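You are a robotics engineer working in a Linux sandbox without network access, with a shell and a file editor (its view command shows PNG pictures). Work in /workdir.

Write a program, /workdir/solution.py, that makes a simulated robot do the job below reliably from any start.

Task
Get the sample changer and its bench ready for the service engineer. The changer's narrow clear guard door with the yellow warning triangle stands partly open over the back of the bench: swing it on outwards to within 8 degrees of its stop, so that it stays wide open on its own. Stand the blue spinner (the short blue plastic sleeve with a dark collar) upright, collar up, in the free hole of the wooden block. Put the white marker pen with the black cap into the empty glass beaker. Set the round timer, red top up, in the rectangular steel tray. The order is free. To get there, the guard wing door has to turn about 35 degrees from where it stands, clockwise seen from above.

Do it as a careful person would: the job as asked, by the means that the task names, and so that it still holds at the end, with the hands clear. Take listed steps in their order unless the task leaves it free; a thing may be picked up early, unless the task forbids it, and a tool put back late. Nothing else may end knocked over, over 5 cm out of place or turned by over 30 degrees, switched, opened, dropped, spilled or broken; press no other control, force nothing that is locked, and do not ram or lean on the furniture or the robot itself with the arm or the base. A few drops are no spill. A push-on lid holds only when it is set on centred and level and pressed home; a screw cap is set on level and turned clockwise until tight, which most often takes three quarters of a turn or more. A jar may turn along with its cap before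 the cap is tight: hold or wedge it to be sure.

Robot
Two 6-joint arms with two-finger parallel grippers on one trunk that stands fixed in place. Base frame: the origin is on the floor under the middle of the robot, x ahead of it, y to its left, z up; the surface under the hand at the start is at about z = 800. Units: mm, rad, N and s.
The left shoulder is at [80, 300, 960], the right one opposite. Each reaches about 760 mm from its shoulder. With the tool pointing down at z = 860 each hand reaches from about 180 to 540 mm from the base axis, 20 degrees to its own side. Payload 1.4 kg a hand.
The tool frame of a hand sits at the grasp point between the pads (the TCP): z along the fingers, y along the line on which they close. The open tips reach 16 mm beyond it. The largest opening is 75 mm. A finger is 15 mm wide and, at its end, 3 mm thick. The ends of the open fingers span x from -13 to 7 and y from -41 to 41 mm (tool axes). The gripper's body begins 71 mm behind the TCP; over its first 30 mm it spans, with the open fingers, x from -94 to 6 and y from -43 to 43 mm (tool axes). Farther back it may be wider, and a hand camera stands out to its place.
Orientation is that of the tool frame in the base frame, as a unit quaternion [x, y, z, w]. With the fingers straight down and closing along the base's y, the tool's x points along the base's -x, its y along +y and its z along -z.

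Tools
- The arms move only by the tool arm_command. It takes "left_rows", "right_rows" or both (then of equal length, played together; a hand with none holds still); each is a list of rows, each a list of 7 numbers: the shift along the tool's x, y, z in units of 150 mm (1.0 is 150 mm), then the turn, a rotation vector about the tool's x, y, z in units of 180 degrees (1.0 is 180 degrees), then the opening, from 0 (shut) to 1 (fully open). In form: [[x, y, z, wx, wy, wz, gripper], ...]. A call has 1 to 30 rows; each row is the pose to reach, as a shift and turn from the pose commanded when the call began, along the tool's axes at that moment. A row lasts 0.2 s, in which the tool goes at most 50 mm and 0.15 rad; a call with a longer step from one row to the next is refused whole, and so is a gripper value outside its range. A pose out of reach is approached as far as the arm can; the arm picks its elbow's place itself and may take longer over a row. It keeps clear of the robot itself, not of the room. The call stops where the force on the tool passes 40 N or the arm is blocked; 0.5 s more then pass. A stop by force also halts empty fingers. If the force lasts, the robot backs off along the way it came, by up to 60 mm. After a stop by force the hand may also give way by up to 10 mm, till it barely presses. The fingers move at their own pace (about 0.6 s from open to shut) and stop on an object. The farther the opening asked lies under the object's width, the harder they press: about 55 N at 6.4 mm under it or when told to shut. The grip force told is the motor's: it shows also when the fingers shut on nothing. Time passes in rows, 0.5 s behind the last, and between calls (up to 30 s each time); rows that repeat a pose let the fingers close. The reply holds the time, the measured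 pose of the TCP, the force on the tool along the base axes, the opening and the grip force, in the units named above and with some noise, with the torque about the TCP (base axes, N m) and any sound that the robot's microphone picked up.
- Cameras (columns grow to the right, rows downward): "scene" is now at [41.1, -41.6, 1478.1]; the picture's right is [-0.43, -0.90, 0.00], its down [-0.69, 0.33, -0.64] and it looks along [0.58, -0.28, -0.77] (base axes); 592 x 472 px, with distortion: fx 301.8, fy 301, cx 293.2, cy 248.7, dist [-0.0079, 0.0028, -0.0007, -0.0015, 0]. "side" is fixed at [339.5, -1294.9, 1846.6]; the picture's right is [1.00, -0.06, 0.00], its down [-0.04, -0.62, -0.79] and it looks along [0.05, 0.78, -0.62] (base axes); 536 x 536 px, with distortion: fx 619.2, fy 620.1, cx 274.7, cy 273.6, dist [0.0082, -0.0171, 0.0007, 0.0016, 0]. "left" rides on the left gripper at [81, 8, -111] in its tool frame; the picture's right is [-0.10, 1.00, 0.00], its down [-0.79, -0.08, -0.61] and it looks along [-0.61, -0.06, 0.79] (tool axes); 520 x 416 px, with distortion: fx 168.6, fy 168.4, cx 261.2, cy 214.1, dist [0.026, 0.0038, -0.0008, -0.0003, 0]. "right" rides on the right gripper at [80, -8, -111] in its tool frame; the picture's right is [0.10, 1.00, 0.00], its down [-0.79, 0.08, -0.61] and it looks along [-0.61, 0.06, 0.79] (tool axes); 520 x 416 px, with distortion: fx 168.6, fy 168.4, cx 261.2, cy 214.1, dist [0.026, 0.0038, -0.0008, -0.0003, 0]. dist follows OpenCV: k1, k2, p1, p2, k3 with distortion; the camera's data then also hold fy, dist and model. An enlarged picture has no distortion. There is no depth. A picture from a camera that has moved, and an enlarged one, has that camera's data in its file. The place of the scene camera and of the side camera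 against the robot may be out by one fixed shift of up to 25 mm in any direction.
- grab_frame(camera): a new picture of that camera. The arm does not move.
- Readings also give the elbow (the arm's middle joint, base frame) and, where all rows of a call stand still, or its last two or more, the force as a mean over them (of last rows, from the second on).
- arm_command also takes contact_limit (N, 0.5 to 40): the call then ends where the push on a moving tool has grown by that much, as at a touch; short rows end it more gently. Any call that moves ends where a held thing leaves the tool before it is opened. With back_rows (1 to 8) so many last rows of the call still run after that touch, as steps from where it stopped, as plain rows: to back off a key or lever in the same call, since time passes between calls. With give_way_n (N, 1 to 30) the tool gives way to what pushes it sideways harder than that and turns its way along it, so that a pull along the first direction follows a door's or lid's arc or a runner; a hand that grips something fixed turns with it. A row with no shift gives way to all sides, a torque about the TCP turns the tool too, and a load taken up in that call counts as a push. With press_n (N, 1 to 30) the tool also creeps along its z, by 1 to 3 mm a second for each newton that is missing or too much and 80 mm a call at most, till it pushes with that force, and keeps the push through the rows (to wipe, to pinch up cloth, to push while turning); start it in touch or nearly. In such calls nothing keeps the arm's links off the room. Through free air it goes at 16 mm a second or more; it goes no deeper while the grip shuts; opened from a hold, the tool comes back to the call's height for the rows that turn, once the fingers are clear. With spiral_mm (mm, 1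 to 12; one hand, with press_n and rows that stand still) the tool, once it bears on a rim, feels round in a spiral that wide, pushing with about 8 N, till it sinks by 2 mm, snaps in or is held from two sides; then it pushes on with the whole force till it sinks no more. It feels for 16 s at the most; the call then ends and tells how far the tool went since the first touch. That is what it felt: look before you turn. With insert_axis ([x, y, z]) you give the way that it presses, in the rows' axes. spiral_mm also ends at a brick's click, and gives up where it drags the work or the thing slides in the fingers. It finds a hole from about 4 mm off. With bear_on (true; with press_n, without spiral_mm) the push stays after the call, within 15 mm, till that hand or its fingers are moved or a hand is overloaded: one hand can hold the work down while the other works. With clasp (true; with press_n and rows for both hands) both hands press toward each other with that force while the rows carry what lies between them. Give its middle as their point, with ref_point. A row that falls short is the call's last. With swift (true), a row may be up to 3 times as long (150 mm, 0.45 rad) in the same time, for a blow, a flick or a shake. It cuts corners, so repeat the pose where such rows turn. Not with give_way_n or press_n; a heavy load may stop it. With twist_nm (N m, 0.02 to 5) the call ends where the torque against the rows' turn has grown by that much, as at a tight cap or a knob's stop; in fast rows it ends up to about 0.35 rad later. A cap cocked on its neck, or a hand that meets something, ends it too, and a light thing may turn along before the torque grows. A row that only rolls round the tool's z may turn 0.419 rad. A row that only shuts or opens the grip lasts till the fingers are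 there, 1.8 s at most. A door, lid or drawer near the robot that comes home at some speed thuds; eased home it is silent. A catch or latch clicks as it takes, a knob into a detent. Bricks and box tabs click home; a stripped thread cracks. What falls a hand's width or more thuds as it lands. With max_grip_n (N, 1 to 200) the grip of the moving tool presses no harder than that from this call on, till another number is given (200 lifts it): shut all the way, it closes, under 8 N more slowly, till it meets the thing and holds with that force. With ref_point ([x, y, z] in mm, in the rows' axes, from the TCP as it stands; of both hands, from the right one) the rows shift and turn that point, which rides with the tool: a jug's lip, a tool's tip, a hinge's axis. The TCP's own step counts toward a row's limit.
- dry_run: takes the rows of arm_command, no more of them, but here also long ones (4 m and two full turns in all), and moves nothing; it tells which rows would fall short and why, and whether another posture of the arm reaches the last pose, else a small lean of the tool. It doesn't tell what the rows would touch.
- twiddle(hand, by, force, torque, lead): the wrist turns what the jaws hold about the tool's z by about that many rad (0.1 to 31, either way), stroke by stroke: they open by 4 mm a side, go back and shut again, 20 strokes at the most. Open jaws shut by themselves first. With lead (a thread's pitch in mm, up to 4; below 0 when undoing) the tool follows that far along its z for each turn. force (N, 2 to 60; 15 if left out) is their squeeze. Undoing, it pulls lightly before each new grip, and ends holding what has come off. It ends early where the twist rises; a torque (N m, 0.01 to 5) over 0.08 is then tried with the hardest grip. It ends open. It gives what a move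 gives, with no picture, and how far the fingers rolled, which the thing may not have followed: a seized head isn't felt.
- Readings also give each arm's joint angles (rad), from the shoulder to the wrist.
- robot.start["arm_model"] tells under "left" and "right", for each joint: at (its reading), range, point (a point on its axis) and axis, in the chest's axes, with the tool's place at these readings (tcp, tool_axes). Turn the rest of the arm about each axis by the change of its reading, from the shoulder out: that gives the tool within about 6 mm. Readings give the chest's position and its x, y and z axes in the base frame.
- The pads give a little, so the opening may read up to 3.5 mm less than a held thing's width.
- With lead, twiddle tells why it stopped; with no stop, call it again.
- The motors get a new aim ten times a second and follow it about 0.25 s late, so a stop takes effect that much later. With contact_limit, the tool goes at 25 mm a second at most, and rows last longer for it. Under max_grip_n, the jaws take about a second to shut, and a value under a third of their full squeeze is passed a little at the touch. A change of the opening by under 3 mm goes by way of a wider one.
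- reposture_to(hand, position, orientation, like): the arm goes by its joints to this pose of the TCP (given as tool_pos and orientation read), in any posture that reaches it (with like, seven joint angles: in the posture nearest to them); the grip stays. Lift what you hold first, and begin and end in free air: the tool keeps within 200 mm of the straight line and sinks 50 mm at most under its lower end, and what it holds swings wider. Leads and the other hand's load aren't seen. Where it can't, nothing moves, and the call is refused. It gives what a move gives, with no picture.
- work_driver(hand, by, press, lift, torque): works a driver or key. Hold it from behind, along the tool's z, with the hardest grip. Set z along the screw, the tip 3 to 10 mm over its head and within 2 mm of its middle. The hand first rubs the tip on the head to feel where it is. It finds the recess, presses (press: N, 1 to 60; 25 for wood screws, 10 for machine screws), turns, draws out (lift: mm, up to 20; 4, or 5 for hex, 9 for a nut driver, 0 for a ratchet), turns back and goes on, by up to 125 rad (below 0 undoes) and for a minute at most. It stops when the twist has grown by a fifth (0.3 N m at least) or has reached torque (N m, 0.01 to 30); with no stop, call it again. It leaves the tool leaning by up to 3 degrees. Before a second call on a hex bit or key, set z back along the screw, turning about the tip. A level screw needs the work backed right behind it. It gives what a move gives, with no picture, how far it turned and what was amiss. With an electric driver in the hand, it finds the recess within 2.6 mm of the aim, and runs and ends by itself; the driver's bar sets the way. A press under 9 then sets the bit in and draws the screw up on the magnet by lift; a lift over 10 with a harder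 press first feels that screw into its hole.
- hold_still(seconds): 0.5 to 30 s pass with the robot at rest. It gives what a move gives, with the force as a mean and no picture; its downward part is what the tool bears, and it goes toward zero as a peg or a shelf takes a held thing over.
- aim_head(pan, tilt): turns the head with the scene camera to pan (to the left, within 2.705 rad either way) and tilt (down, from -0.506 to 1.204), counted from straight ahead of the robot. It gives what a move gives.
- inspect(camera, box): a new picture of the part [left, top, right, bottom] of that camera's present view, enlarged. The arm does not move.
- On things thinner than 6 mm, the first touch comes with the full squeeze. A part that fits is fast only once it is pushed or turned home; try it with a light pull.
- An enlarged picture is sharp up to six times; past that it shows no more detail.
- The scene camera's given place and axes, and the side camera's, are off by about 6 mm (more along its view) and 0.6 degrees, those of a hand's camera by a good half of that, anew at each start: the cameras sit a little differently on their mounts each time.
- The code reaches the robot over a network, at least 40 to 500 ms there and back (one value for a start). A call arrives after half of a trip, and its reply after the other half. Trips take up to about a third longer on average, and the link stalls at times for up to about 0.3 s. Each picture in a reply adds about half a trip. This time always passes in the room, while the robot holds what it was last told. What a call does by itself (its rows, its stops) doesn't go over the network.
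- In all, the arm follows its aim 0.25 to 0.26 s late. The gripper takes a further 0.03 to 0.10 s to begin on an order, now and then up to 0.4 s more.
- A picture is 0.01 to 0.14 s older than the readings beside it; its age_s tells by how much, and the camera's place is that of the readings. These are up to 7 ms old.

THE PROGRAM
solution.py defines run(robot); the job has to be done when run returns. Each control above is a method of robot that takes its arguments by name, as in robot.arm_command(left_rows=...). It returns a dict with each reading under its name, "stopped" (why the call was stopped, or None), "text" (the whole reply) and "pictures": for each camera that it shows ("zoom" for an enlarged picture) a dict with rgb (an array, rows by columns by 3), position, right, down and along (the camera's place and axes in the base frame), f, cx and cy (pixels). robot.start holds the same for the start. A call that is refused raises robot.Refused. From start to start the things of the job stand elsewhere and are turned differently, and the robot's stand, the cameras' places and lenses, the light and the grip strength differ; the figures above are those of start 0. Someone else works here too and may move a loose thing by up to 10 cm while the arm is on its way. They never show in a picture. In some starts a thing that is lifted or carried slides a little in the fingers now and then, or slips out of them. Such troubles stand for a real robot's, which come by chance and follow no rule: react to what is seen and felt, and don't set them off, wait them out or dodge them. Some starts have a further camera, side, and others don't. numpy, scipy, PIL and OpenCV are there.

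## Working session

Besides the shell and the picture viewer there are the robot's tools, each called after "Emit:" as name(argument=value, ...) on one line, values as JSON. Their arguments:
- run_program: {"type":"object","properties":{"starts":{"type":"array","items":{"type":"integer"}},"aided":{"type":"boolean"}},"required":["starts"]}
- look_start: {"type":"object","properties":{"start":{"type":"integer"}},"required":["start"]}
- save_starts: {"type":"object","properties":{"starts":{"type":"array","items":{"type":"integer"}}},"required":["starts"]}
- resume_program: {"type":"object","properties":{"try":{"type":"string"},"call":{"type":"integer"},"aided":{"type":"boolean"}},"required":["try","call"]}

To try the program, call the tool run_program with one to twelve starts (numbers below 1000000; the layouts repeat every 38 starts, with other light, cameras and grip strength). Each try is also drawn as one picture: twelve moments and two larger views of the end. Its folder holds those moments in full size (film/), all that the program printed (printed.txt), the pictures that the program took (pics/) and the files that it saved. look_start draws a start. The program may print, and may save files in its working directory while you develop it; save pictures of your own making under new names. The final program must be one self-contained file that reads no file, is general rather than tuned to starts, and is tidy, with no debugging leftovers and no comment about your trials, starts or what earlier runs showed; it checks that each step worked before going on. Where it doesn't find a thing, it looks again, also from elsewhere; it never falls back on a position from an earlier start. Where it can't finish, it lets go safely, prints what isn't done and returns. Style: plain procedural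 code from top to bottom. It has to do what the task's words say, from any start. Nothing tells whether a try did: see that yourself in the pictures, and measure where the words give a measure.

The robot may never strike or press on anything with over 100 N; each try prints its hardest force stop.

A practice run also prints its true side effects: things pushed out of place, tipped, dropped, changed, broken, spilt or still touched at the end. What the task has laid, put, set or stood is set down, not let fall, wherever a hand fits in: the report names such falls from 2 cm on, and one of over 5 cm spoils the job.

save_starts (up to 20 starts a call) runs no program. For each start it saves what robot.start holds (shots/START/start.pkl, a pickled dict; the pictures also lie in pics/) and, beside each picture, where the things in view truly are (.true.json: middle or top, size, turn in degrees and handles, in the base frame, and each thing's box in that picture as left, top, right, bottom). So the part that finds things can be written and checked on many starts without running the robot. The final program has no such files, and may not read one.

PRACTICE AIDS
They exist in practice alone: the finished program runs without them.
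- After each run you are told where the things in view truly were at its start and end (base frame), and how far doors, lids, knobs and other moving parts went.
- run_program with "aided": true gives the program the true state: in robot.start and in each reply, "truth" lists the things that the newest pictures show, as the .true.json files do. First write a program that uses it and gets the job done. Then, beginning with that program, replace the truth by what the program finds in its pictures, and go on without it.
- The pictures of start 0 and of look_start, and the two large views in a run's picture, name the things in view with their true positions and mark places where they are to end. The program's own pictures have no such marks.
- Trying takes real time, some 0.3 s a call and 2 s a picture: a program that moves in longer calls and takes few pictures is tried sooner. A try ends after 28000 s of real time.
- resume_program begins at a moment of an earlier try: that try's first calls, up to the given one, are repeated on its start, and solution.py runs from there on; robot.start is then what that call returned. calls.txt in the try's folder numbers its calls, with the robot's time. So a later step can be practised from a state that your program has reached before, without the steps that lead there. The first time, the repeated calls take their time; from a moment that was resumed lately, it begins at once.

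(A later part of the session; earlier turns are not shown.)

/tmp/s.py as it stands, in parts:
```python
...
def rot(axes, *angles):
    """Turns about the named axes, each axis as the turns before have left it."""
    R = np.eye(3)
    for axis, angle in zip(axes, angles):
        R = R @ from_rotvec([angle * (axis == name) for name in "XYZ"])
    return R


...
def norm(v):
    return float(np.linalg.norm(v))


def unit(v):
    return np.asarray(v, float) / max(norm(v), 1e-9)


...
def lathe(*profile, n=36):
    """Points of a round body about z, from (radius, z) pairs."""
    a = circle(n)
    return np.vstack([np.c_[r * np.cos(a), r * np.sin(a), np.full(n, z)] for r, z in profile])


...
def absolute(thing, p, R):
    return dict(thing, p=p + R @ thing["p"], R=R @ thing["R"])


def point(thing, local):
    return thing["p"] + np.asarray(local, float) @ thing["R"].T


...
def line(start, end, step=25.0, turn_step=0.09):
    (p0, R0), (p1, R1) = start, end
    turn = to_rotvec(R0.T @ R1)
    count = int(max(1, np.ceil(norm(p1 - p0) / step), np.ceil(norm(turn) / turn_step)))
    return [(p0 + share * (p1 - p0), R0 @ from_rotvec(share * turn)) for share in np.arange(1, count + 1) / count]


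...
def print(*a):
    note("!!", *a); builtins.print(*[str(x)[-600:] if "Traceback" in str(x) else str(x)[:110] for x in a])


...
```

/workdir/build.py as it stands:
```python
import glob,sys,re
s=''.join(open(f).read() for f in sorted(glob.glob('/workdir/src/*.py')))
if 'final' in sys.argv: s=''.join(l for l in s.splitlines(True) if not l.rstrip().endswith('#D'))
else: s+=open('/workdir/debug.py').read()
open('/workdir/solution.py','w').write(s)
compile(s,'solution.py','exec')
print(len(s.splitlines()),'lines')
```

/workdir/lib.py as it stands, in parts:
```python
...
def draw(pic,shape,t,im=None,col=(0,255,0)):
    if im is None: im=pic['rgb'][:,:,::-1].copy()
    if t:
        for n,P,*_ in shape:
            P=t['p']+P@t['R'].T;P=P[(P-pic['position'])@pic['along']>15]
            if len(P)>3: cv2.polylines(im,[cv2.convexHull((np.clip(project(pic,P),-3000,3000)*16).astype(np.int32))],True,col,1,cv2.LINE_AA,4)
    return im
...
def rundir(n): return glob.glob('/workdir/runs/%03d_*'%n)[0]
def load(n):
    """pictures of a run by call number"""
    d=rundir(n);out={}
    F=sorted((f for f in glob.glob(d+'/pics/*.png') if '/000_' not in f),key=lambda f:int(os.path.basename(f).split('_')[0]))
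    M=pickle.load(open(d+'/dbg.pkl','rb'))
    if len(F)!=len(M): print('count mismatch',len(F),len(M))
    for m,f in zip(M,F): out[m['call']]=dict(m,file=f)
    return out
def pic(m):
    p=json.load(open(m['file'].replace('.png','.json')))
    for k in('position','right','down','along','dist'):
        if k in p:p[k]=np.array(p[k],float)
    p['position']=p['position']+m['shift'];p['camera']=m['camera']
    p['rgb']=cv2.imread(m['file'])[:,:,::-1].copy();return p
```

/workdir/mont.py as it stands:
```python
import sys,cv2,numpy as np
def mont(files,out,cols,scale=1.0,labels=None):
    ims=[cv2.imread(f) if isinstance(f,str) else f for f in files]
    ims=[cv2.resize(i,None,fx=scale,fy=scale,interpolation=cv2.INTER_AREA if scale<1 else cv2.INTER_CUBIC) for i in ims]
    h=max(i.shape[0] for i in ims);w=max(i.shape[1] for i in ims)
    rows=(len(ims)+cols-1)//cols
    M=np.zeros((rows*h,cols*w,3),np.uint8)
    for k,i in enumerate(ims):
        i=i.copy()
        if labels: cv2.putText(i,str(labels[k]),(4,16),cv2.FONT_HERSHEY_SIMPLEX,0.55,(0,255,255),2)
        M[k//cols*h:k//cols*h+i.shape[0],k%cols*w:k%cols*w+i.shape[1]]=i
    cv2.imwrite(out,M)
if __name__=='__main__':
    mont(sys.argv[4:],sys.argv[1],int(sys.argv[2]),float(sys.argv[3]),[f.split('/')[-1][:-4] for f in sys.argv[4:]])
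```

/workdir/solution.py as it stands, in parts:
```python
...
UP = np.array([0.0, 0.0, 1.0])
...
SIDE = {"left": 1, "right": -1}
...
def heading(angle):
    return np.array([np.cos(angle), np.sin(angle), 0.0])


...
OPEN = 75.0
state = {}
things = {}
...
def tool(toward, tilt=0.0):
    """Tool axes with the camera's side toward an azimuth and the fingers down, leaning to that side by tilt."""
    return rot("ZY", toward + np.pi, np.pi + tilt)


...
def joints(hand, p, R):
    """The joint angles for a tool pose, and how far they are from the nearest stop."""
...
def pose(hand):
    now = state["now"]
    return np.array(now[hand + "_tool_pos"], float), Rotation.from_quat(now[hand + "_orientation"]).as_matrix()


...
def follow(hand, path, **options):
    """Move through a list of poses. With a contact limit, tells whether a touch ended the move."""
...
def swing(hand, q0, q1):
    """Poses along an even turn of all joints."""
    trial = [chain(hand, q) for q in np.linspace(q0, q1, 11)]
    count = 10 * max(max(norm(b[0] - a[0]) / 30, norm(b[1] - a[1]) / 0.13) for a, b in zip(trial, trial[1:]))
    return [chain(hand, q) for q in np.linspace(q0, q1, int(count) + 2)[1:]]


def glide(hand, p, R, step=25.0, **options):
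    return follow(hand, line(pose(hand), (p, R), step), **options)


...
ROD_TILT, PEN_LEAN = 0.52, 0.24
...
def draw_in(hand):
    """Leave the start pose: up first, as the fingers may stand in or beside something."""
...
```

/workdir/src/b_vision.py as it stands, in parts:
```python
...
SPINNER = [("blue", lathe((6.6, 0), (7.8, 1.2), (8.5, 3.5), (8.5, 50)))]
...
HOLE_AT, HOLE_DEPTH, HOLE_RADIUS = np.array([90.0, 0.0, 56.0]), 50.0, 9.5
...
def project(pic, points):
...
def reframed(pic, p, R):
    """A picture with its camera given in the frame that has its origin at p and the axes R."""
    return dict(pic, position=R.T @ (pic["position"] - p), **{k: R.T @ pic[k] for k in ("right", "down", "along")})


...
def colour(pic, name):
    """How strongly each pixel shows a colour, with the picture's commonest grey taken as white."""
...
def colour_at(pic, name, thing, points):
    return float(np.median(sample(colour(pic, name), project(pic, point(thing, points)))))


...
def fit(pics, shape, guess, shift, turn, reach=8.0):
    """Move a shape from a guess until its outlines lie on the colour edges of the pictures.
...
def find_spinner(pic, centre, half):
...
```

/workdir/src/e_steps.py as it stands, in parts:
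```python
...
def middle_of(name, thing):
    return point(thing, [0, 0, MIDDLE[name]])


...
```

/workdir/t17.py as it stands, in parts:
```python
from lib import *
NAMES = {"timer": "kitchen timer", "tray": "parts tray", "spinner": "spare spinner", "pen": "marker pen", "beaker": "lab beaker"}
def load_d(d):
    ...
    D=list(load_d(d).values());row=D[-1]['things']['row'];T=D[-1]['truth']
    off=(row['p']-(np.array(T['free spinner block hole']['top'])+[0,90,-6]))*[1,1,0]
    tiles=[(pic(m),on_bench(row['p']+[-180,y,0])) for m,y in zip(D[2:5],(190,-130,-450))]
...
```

```bash
cd /workdir; python3 - <<'E'
from lib import *
D=load(15)
ims=[]
for k in (187,188,196,224,280,301):
    m=D[k];p=pic(m);im=p['rgb'][:,:,::-1].copy()
    if k!=187:
        rod=absolute(m['held'][1],*m['pose']);im=cv2.resize(im,(520,417))
    ims.append(cv2.resize(im,(520,417)));cv2.putText(ims[-1],str(k),(5,20),0,0.6,(0,0,255),2)
cv2.imwrite('v/m.png',np.vstack([np.hstack(ims[i:i+3]) for i in (0,3)]))
print(D[196]['truth']['spare spinner'],D[196]['truth']['free spinner block hole'])
E
grep -n "#19[4-9] \|#22[3-7] \|#30[0-5] " runs/015_start7/log.txt | cut -c1-170
```

```text
{'name': 'spare spinner', 'centre': [518.0, 59.0, 905.0], 'size': [25.0, 25.0, 74.0], 'yaw': 136.0, 'tilt': 4, 'foot_top_z': [867.0, 943.0]} {'name': 'free spinner block hole', 'top': [520.0, 60.0, 806.0], 'size': [19.0, 19.0], 'yaw': -90.0}
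200:    #195 mv l n1 to [518.   61.3 934.8] err [ 0.8 -0.1 -1.4] rot 0.8 F [ 1.  -2.2 -0.4] open 23.6  
204:    #197 mv l n1 to [518.8  61.2 858.4] err [ 5.5 -2.2 61.2] rot 2.4 F [ 1.3 -0.9  5.7] open 23.6 press 
206:    #198 mv l n5 to [524.3  59.  958.7] err [ -2.9   2.3 -19.1] rot 2.1 F [-0.5  0.5 -1. ] open 23.6  
207:    #199 mv l n3 to [524.3  59.  958.7] err [-1.2  0.5 -9.3] rot 1.4 F [-2.4  0.7 -2.2] open 23.6  
244:    #223 mv l n1 to [522.9  61.6 934.4] err [-0.1 -0.4 -3.8] rot 0.5 F [ 1.3 -2.4  1.3] open 23.6  
248:    #225 mv l n1 to [522.8  61.2 855.6] err [ 3.2 -1.  64.6] rot 1.5 F [ 1.7 -3.1  6. ] open 23.6 press 
250:    #226 mv l n5 to [526.   60.2 958.8] err [ -1.7   3.2 -14.8] rot 1.4 F [-4.1  3.5 -0.9] open 23.6  
251:    #227 mv l n2 to [526.   60.2 958.8] err [-0.7  1.1 -5.7] rot 1.1 F [-1.7  2.4 -2.6] open 23.6  
350:    #300 mv l n1 to [527.1  59.5 934.3] err [-0.1 -1.6 -3.8] rot 0.7 F [ 7.7 -8.9  1.1] open 23.6  
354:    #302 mv l n1 to [527.   57.9 855.5] err [ 1.5  0.8 15.8] rot 1.1 F [0.2 0.2 2. ] open 23.6 press 
356:    #303 mv l n4 to [528.5  58.7 871.3] err [ 0.1  0.3 -1.5] rot 0.3 F [-0.7  0.3  1.4] open 38.8  
357:    #304 mv l n2 to [517.2  52.  896.6] err [ -2.4   3.1 -19.9] rot 2.0 F [ 0.4  1.7 -1.9] open 38.8  
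358:    #305 mv l n2 to [517.2  52.  896.6] err [ 0.2 -1.1  3.5] rot 0.6 F [ 1.5 -0.2 -2.5] open 38.8  
```

View /workdir/v/m.png

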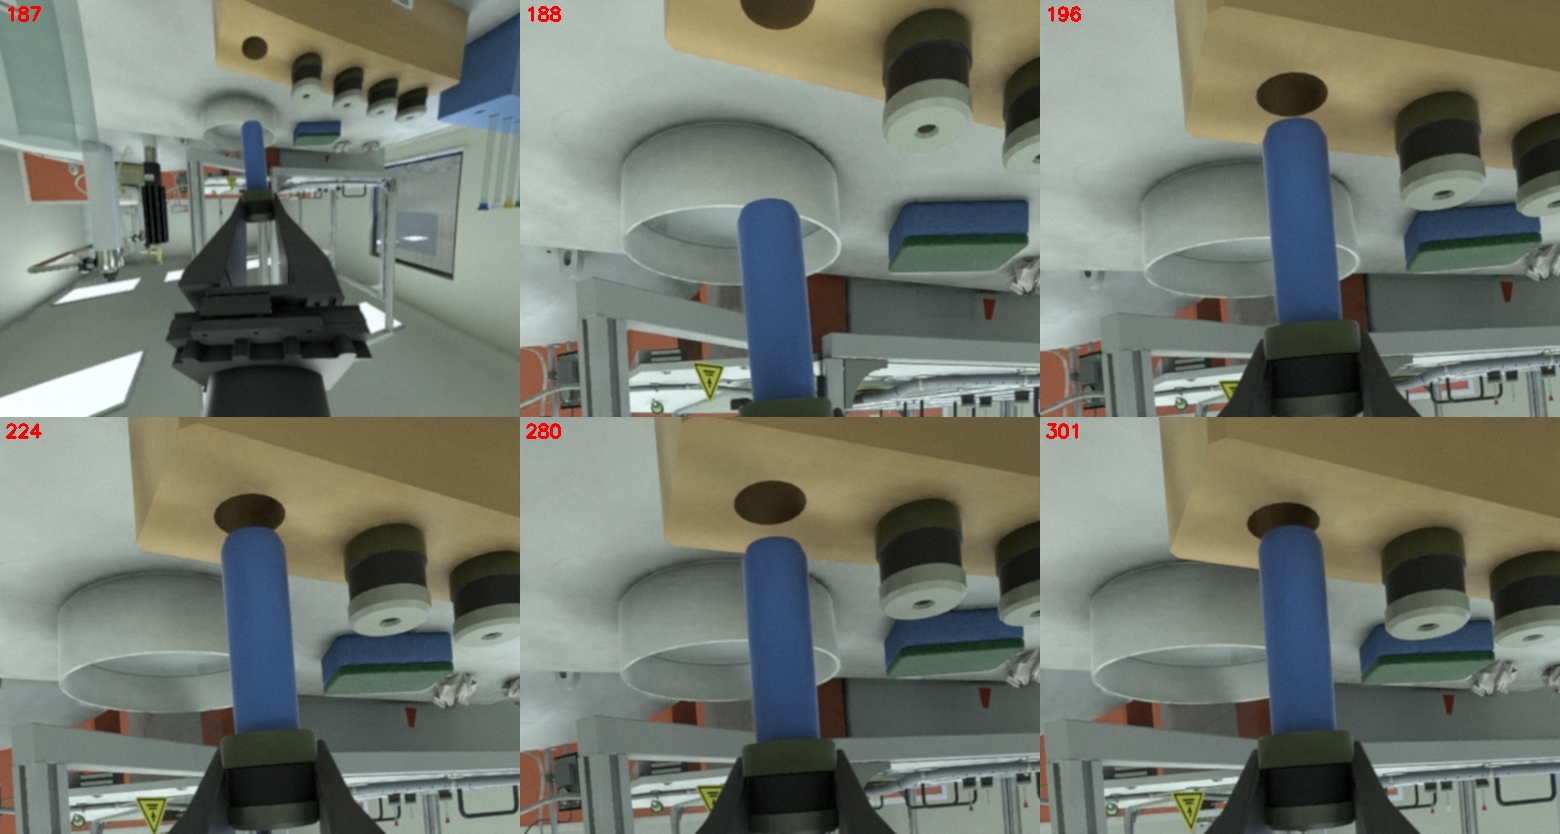

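```bash
cd /workdir; cat > t21.py <<'E'
from lib import *
D=load(15)
ims=[]
for k,k0 in ((196,188),(280,270),(261-4,None)):
    if k not in D: k=max(x for x in D if x<=k)
    m=D[k];p=pic(m)
    if k0:
        v=reframed(p,*m['pose']);t=fit([v],SPINNER,D[k0]['held'][1],(8,1.5,8),(0.03,0.0,0.03));p=v
    else:
        t=find_spinner(p,middle_of('spinner',m['things']['spinner']),60)
    print(k,t['p'],np.degrees(np.arcsin(t['R'][:,2])),t['score'])
    ax=t['R'][:,2];ac=unit(np.cross(ax,p['position']-t['p']));Z=14
    S,A=np.meshgrid(np.arange(-10,80,1/Z),np.arange(-14,14,1/Z))
    uv=project(p,t['p']+S[...,None]*ax+A[...,None]*ac).astype(np.float32)
    im=cv2.remap(draw(p,[],t),uv,None,cv2.INTER_CUBIC);im=(255*(im/255.)**0.7).astype(np.uint8)
    b=cv2.remap(colour(p,'blue'),uv,None,cv2.INTER_LINEAR)
    w=[]
    for s in (0,1,2,3,4,5,7,10,15,20,25,30,35,40,45):
        c=b[:,(s+10)*Z-3:(s+10)*Z+4].mean(1);g=np.gradient(c);w.append((g.argmin()-g.argmax())/Z)
    print(np.round(w,2).tolist())
    for n,P in SPINNER:
        q=project(p,point(t,P));h=cv2.convexHull(q.astype(np.float32))[:,0]
        nrm=np.cross(ax,ac);d=((h[:,0]-p['cx'])/p['f'])[:,None]*p['right']+((h[:,1]-p['cy'])/p['f'])[:,None]*p['down']+p['along']
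        X=p['position']+d*(((t['p']-p['position'])@nrm)/(d@nrm))[:,None]-t['p']
        cv2.polylines(im,[np.c_[(X@ax+10)*Z,(X@ac+14)*Z].astype(np.int32)],True,(0,255,0),1)
    for s in range(0,80,10): cv2.putText(im,str(s),((s+10)*Z,12),0,0.4,(0,0,255),1);cv2.line(im,((s+10)*Z,0),((s+10)*Z,30),(0,0,255))
    ims.append(im)
cv2.imwrite('v/m.png',np.vstack(ims))
E
python3 t21.py
```

```text
196 [51.5 -0.1 43.6] [-55.5   0.4 -34.5] 0.9833333333333333
[14.57, 15.43, 16.64, 16.93, 17.0, 16.71, 17.0, 17.0, 17.21, 17.21, 17.07, 17.14, 17.21, 17.14, 17.29]
280 [51.7  0.8 43.4] [-55.8  -0.1 -34.2] 1.0
[14.57, 15.5, 16.21, 16.79, 17.0, 17.14, 17.14, 17.14, 17.14, 17.21, 16.93, 17.0, 16.93, 17.57, 17.36]
255 [351.1 214.5 806.4] [-38.9 -50.8   4.4] 1.0
[14.21, 15.43, 16.14, 16.79, 17.07, 17.0, 17.07, 17.07, 17.07, 17.21, 17.14, 17.21, 17.14, 16.93, 16.86]
```

View /workdir/v/m.png

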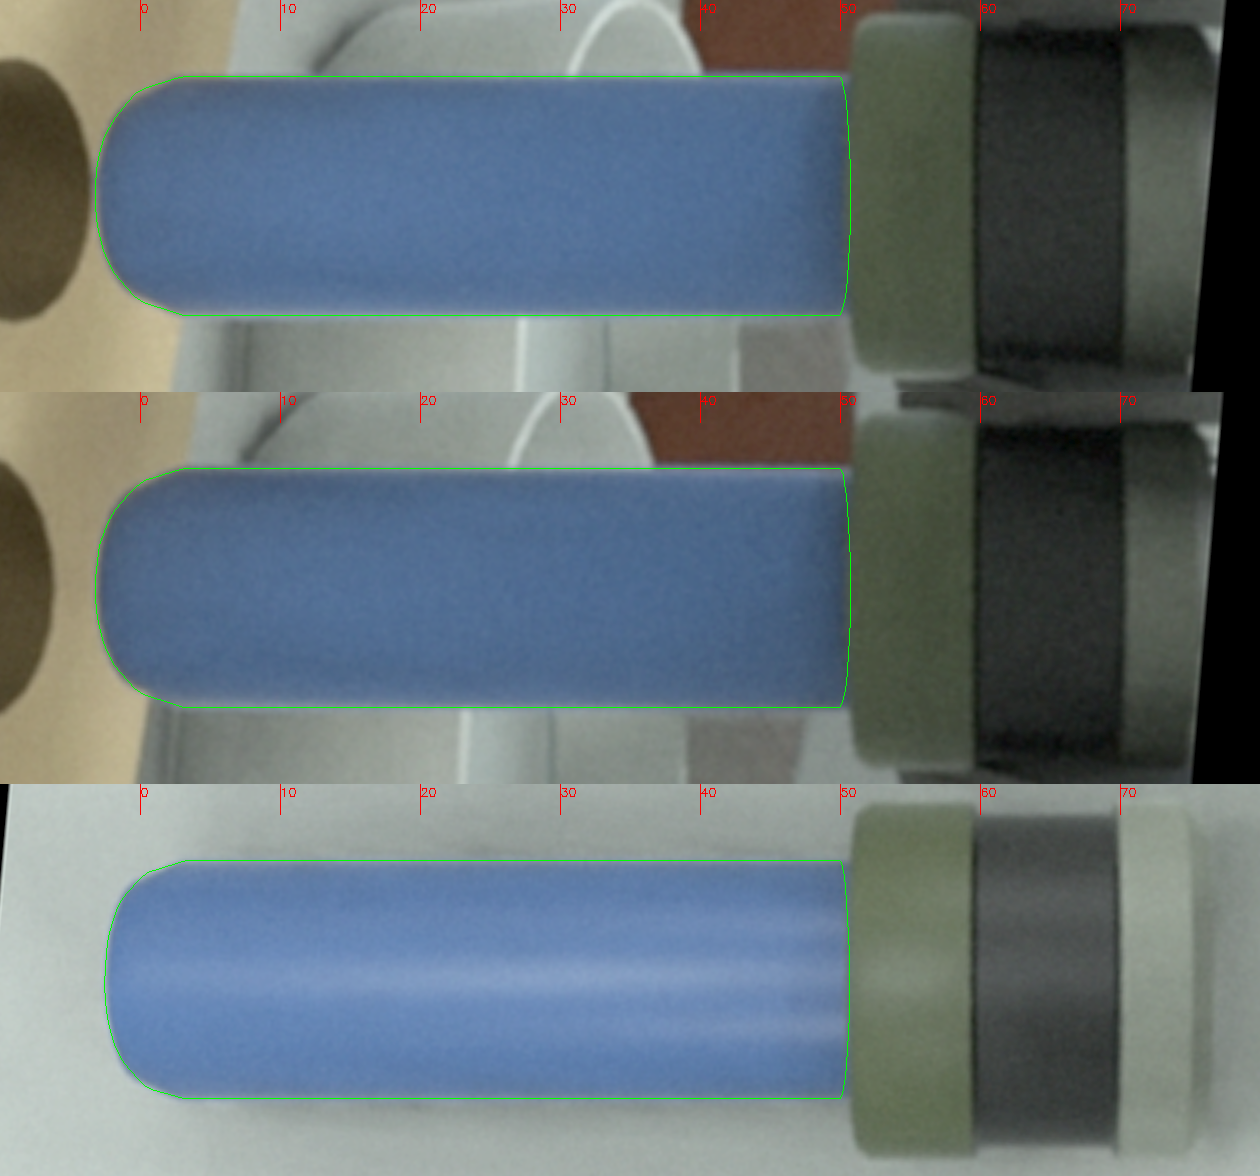

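```bash
cd /workdir; python3 build.py; cat >> solution.py <<'E'

def run(robot):
    things.clear(); state.clear()
    state.update({"robot": robot, "now": robot.start, "grip": dict.fromkeys(SIDE, OPEN), "view": {}, "shift": {"scene": np.zeros(3)}})
    for hand in SIDE: draw_in(hand)
    hand="left"; R=tool(np.radians(202.5),ROD_TILT-np.pi/2); p=np.array([518,61,1010.])
    follow(hand,swing(hand,joints(hand,*pose(hand))[0],joints(hand,p,R)[0]))
    out=[]; rad=heading(np.radians(-28)); lat=np.cross(UP,rad)
    steps=[-20*UP,-10*UP,-5*UP,-3*UP,3*UP,3*UP,3*UP,3*UP,3*UP,3*UP,3*UP,3*UP,-3*UP,-3*UP,-3*UP,-3*UP,-3*UP,-3*UP,-3*UP,-3*UP]+[2*rad]*6+[-2*rad]*6+[2*rad]*4+[2*lat]*6+[-2*lat]*6+[-10*UP]*2
    for s in steps:
        p0,R0=pose(hand); q0=joints(hand,p0,R0)[0]; dq=joints(hand,p0+s,R0)[0]-q0
        glide(hand,p0+s,R0,10.); rec=[pose(hand)]
        for t in (0.5,0.5,1,2):
            state["now"]=robot.hold_still(seconds=t); rec.append(pose(hand))
        out.append((s,p0,R0,dq,rec))
    pickle.dump(out,open("probe.pkl","wb"))
E
```

```text
1347 lines
```

Emit:
run_program(starts=[7], aided=true)

```text
start 7: the program ran to its end; ended at 412 s after 260 calls; force stops 0; side effects: none; picture: runs/016_start7/film.png
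truly, at the start (base frame, mm): guard wing door middle [761.0, 92.0, 1194.0], turned to 65.0 degrees (shut 0.0, open 100.0); spare spinner middle [313.0, 151.0, 811.0], turned -90.0 degrees; free spinner block hole top [520.0, 60.0, 806.0], turned -90.0 degrees; marker pen middle [270.0, 270.0, 809.0], turned -90.0 degrees; lab beaker middle [414.0, 306.0, 847.0], turned 75.0 degrees; kitchen timer middle [336.0, 22.0, 817.0], turned 27.0 degrees; parts tray middle [373.0, -228.0, 812.0], turned 132.0 degrees; vial cap middle [535.0, -278.0, 861.0], turned -90.0 degrees; sample vial middle [535.0, -278.0, 834.0], turned -90.0 degrees; vial cap middle [535.0, -232.0, 861.0], turned -90.0 degrees; sample vial middle [535.0, -232.0, 834.0], turned -90.0 degrees; vial cap middle [535.0, -186.0, 861.0], turned -90.0 degrees; vial rack middle [560.0, -255.0, 812.0], turned -90.0 degrees; sample vial middle [535.0, -186.0, 834.0], turned -90.0 degrees; vial cap middle [585.0, -278.0, 861.0], turned -90.0 degrees; sample vial middle [585.0, -278.0, 834.0], turned -90.0 degrees
truly, at the end (base frame, mm): guard wing door middle [761.0, 92.0, 1194.0], turned to 65.0 degrees (shut 0.0, open 100.0); spare spinner middle [313.0, 151.0, 811.0], turned -90.0 degrees; free spinner block hole top [520.0, 60.0, 806.0], turned -90.0 degrees; marker pen middle [270.0, 270.0, 809.0], turned -90.0 degrees; lab beaker middle [414.0, 306.0, 847.0], turned 75.0 degrees; kitchen timer middle [336.0, 22.0, 817.0], turned 27.0 degrees; parts tray middle [373.0, -228.0, 812.0], turned 132.0 degrees; bare spinner middle [520.0, 105.0, 843.0], turned -30.0 degrees; bare spinner middle [520.0, 150.0, 843.0], turned -49.0 degrees; spinner block middle [520.0, 150.0, 828.0], turned -90.0 degrees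; depth gauge middle [530.0, -60.0, 865.0], turned -90.0 degrees; bare spinner middle [520.0, 195.0, 843.0], turned -71.0 degrees; bare spinner middle [520.0, 240.0, 843.0], turned -90.0 degrees; dial middle [336.0, 22.0, 848.0], turned to 0.0 degrees (shut 0.0, open 355.0); water dish middle [730.0, 100.0, 823.0], turned -90.0 degrees; vial cap middle [535.0, -186.0, 861.0], turned -90.0 degrees
truly, parts that move: guard wing door turns from 0 (shut) to 100 (open) degrees: 65 at the start, 65 to 65 on the way, 65 at the end; dial turns from 0 (shut) to 355 (open) degrees: 0 at the start, 0 to 0 on the way, 0 at the end
```

```bash
cd /workdir; python3 - <<'E'
from lib import *
O=pickle.load(open(rundir(16)+'/probe.pkl','rb'))
F=rot('Z',np.radians(-28))
for s,p0,R0,dq,rec in O:
    q0=joints('left',p0,R0)[0]
    print((s@F).round(),'|',*[(p-p0)@F for p,R in (rec[0],rec[1],rec[4])],'| cmd',(dq*1000).round().astype(int),'got',((joints('left',*rec[-1])[0]-q0)*1000).round().astype(int))
E
```

```text
[  0.   0. -20.] | [  5.7  -1.5 -13.1] [  5.6  -1.6 -13.1] [  5.5  -1.5 -13.6] | cmd [  0   4  73 -77   0   0] got [ -1  14  40 -71  -1   3]
[  0.   0. -10.] | [ 0.8  0.8 -9.4] [ 0.9  0.7 -9.9] [  0.6   0.6 -10.4] | cmd [  0   3  35 -38   0   0] got [  1   6  32 -38  -1  -3]
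[ 0.  0. -5.] | [-0.1  0.2 -5.3] [-0.1  0.3 -5.3] [-0.2  0.4 -5.8] | cmd [  0   2  16 -19   0   0] got [  0   2  20 -22  -1   3]
[ 0.  0. -3.] | [ 0.3 -0.4 -1.4] [ 0.2 -0.4 -1.5] [-0.  -0.1 -2.9] | cmd [  0   2  10 -11   0   0] got [  0   2   9 -10   0   0]
[0. 0. 3.] | [-0.   0.1  0.1] [-0.   0.1  0. ] [-0.2  0.1 -0.3] | cmd [  0  -2 -10  11   0   0] got [ 1  0 -1  3  2 -1]
[0. 0. 3.] | [-0.2  0.2  0. ] [-0.2  0.2  0. ] [-0.5  0.2 -0.1] | cmd [  0  -2 -10  11   0   0] got [ 0 -2  3 -2  0  0]
[0. 0. 3.] | [-2.   0.4 -0.7] [-1.9  0.4 -0.6] [-1.6  0.5 -0.3] | cmd [  0  -2 -10  11   0   0] got [ 0  1 -6 16 -2 -3]
[0. 0. 3.] | [0.6 0.1 3.6] [0.7 0.2 3.6] [0.8 0.1 3.8] | cmd [  0  -2 -10  11   0   0] got [ 0 -2 -9  5  0  4]
[0. 0. 3.] | [ 0.1 -0.5  2.2] [ 0.1 -0.5  2.3] [ 0.4 -0.5  2.7] | cmd [  0  -1 -10  11   0   0] got [ -1   2 -15  16   1  -2]
[0. 0. 3.] | [0.4 0.5 3.4] [0.5 0.1 3.3] [0.8 0.1 3.7] | cmd [  0  -1 -10  11   0   0] got [  0   1 -17  15   0   1]
[0. 0. 3.] | [-1.2  0.1  0.1] [-1.1 -0.   0.2] [-0.9 -0.   0.6] | cmd [  0  -1 -10  11   0   0] got [ 0 -2 -1  5  0  0]
[0. 0. 3.] | [-0.9 -0.5  1.5] [-0.7 -0.2  2. ] [-0.5 -0.1  2.6] | cmd [  0  -1 -10  11   0   0] got [  0  -1 -11  15   1   0]
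[ 0.  0. -3.] | [ 0.1 -0.3  0. ] [ 0.1 -0.3 -0.1] [ 0.1 -0.3  0. ] | cmd [  0   1  10 -11   0   0] got [-1  2 -2  2 -4 -3]
[ 0.  0. -3.] | [ 0.8  0.1 -1.2] [ 0.8  0.1 -1.3] [ 0.6  0.1 -1.5] | cmd [  0   1  10 -11   0   0] got [  1  -1  10 -16   2   3]
[ 0.  0. -3.] | [ 0.5  1.  -1.5] [ 0.5  0.4 -1.3] [ 0.3  0.4 -1.6] | cmd [  0   1  10 -11   0   0] got [  1   0   8 -11  -1  -2]
[ 0.  0. -3.] | [-0.2 -0.1 -2.4] [-0.2 -0.1 -2.5] [-0.3 -0.1 -2.7] | cmd [  0   1  10 -11   0   0] got [ 0  1  8 -7  1 -1]
[ 0.  0. -3.] | [ 0.4  0.  -2.2] [ 0.4 -0.  -2.3] [ 0.2  0.  -2.7] | cmd [  0   1  10 -11   0   0] got [  0   0  13 -16   1   2]
[ 0.  0. -3.] | [-0.4  0.3 -3.1] [-0.4  0.1 -3.3] [-0.5  0.2 -3.6] | cmd [  0   1  10 -11   0   0] got [  0  -1  15 -15   0   0]
[ 0.  0. -3.] | [ 0.3  0.4 -1.7] [ 0.3  0.3 -1.6] [ 0.2  0.1 -2. ] | cmd [  0   2   9 -11   0   0] got [  0   1   8 -11  -3  -1]
[ 0.  0. -3.] | [-0.3  0.2 -2.7] [-0.3  0.2 -2.7] [-0.4  0.6 -3.1] | cmd [  0   2   9 -11   0   0] got [  1   0  13 -14   1   1]
[ 2. -0.  0.] | [ 0.   0.1 -0.1] [ 0.   0.1 -0.1] [-0.   0.2 -0.2] | cmd [  1   8 -12   3   1   1] got [ 0  0  1 -1  0  1]
[ 2. -0.  0.] | [ 1.  -0.2 -2.1] [ 1.1 -0.3 -2.1] [ 1.3 -0.3 -1.8] | cmd [  1   8 -12   3   1   1] got [ 0  8 -8  2  1  1]
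[ 2. -0.  0.] | [ 2.8 -0.2  0.8] [ 2.9 -0.3  0.9] [ 3.1 -0.3  1.1] | cmd [  1   8 -12   3   1   1] got [  1   9 -16   3   1  -2]
[ 2. -0.  0.] | [ 3.1 -0.9  1.6] [ 3.1 -0.6  1.6] [ 3.3 -0.6  1.6] | cmd [  1   8 -12   3   1   1] got [  0  10 -19   4  -2   0]
[ 2. -0.  0.] | [ 1.8 -0.2 -1.2] [ 1.8 -0.2 -1.1] [ 2.  -0.2 -0.9] | cmd [  1   8 -12   3   1   1] got [  0  10 -12   4  -1   0]
[ 2. -0.  0.] | [1.7 0.2 0.8] [1.7 0.2 0.8] [2.  0.4 1. ] | cmd [  1   8 -12   4   1   1] got [ 2  3 -6 -5  2  4]
[-2.  0.  0.] | [-0.1  0.   0.1] [-0.1  0.   0. ] [-0.2  0.2 -0.2] | cmd [-1 -8 12 -4 -1 -1] got [ 0  1 -1  3 -2 -3]
[-2.  0.  0.] | [-1.8  0.3 -3. ] [-1.9  0.2 -3.1] [-2.   0.4 -3.2] | cmd [-1 -8 12 -4 -1 -1] got [0 0 8 2 1 0]
[-2.  0.  0.] | [-1.9 -0.1 -2.6] [-1.9 -0.1 -2.6] [-2.1  0.  -2.7] | cmd [-1 -8 12 -4 -1 -1] got [-1 -3 12 -3  0  1]
[-2.  0.  0.] | [-2.  1. -3.] [-2.1  0.9 -3.1] [-2.2  1.1 -3. ] | cmd [-1 -8 12 -3 -1 -1] got [ 1 -2 12 -3  0  0]
[-2.  0.  0.] | [-1.2 -0.7  0.6] [-1.2 -0.7  0.6] [-1.5 -0.6  0.6] | cmd [-1 -8 12 -3 -1 -1] got [-2 -5  5  3  0 -2]
[-2.  0.  0.] | [-1.4 -0.8  0.3] [-2.1 -0.5 -0.4] [-2.3 -0.6 -0.4] | cmd [-1 -8 12 -3 -1 -1] got [-2 -6 10  1 -1 -2]
[ 2. -0.  0.] | [0.4 1.2 0.2] [0.3 1.3 0.3] [0.2 1.3 0.4] | cmd [  1   8 -12   3   1   1] got [ 2 -1  2 -5 -1  2]
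[ 2. -0.  0.] | [0.2 0.1 0. ] [0.3 0.1 0.2] [ 0.5 -0.1  0.9] | cmd [  1   8 -12   3   1   1] got [ 1  0 -4  3  3  1]
[ 2. -0.  0.] | [ 2.8 -1.1  4.5] [ 2.8 -1.1  4.6] [ 3.1 -1.1  4.8] | cmd [  1   8 -12   3   1   1] got [ -1   0 -12  -3  -1   1]
[ 2. -0.  0.] | [2.5 0.2 2.3] [2.8 0.  3. ] [ 3.1 -0.1  3.2] | cmd [  1   8 -12   3   1   1] got [  1   5 -18   4   2   0]
[-0.  2.  0.] | [-0.2  2.3  0. ] [-0.1  2.3 -0.1] [-0.1  2.5 -0.2] | cmd [ 4 -2  4 -6  3  5] got [ 4  1  0  0 -2  5]
[-0.  2.  0.] | [0.1 1.7 0.1] [0.1 1.7 0. ] [ 0.1  1.9 -0.2] | cmd [ 4 -2  4 -6  3  5] got [ 4  1 -1  0  2  3]
[-0.  2.  0.] | [ 0.1  1.4 -0.5] [ 0.1  1.4 -0.6] [-0.1  1.7 -0.9] | cmd [ 4 -2  4 -6  3  5] got [ 2 -1  7 -9 -2  2]
[-0.  2.  0.] | [ 0.3  2.2 -1. ] [ 0.3  2.2 -1. ] [ 0.1  2.4 -1.3] | cmd [ 4 -2  4 -6  3  5] got [ 5  1  3 -4  4  4]
[-0.  2.  0.] | [ 0.3  1.8 -0.1] [ 0.3  1.8 -0.1] [ 0.2  2.  -0.3] | cmd [ 4 -2  4 -6  3  5] got [ 4  0  0 -2  3  6]
[-0.  2.  0.] | [-0.3  1.6 -0.8] [-0.3  1.6 -0.9] [-0.5  1.8 -1.1] | cmd [ 4 -2  4 -6  3  5] got [  4  -4  10 -11   4   7]
[ 0. -2.  0.] | [ 0.2 -1.2 -0.2] [ 0.1 -1.3 -0.2] [ 0.1 -1.3 -0.1] | cmd [-4  2 -4  6 -3 -5] got [-3  1 -2  2 -1 -1]
[ 0. -2.  0.] | [-0.1 -1.4 -0.3] [-0.1 -1.2 -0.2] [-0.  -1.3  0. ] | cmd [-4  2 -4  6 -3 -5] got [-2 -1  1 -1  1  0]
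[ 0. -2.  0.] | [-0.2 -1.5 -0.1] [-0.3 -1.4  0. ] [-0.1 -1.7  0.2] | cmd [-4  2 -4  6 -3 -5] got [-3  0 -1  3 -1 -4]
[ 0. -2.  0.] | [-0.2 -2.2 -0.3] [-0.2 -2.2 -0.2] [ 0.  -2.4 -0.1] | cmd [-4  2 -4  6 -3 -5] got [-4  0  0  1  0 -5]
[ 0. -2.  0.] | [-0.4 -1.8 -0.4] [-0.4 -1.8 -0.2] [-0.2 -2.   0. ] | cmd [-4  2 -4  6 -3 -5] got [-3  1 -4  8  1 -6]
[ 0. -2.  0.] | [-0.2 -2.4  0.7] [-0.2 -2.4  0.8] [-0.1 -2.6  0.9] | cmd [-4  2 -4  6 -3 -5] got [-6 -1 -2  3 -2 -2]
[  0.   0. -10.] | [ 1.5  0.1 -3.4] [ 1.5  0.1 -3.6] [ 1.1  0.1 -4.2] | cmd [  0   7  30 -36   0   0] got [  1   3  15 -24   0  -1]
[  0.   0. -10.] | [-0.   0.1 -9.5] [-0.1  0.  -9.5] [ -0.3   0.1 -10. ] | cmd [  0   7  29 -36   0   0] got [  0   8  26 -30  -1  -2]
```

```bash
cd /workdir; python3 - <<'E'
from lib import *
D=load(15);K=[k for k in D if 305<k<316];print(K)
ims=[]
for k in K:
    m=D[k];p=pic(m)
    if p['f']>1400 and 'block' in m['things']:
        b=m['things']['block']
        if norm(project(p,point(b,HOLE_AT))-[296,236])<30:
            print(k,colour_at(p,"wood",b,HOLE_AT+lathe((7,24),n=12)),colour_at(p,"dark",b,HOLE_AT+lathe((5,6),n=12)),colour_at(p,"blue",b,HOLE_AT+lathe((3,0),n=12)))
            im=draw(p,[('',HOLE_AT+lathe((7,24))),('',HOLE_AT+lathe((5,6))),('',HOLE_AT+lathe((3,0)))],b);ims.append(im)
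for k in [k for k in D if 20<k<28]:
    m=D[k];p=pic(m);b=m['things'].get('block')
    if b and norm(project(p,point(b,HOLE_AT))-[296,236])<30: ims.append(draw(p,[('',HOLE_AT+lathe((7,24))),('',HOLE_AT+lathe((5,6))),('',HOLE_AT+lathe((3,0)))],b))
cv2.imwrite('v/m.png',np.hstack([cv2.resize(i,(592,472)) for i in ims[:2]]))
E
```

```text
[312, 313, 314, 315]
315 0.03891260176897049 0.3513544797897339 -0.0414099395275116
```

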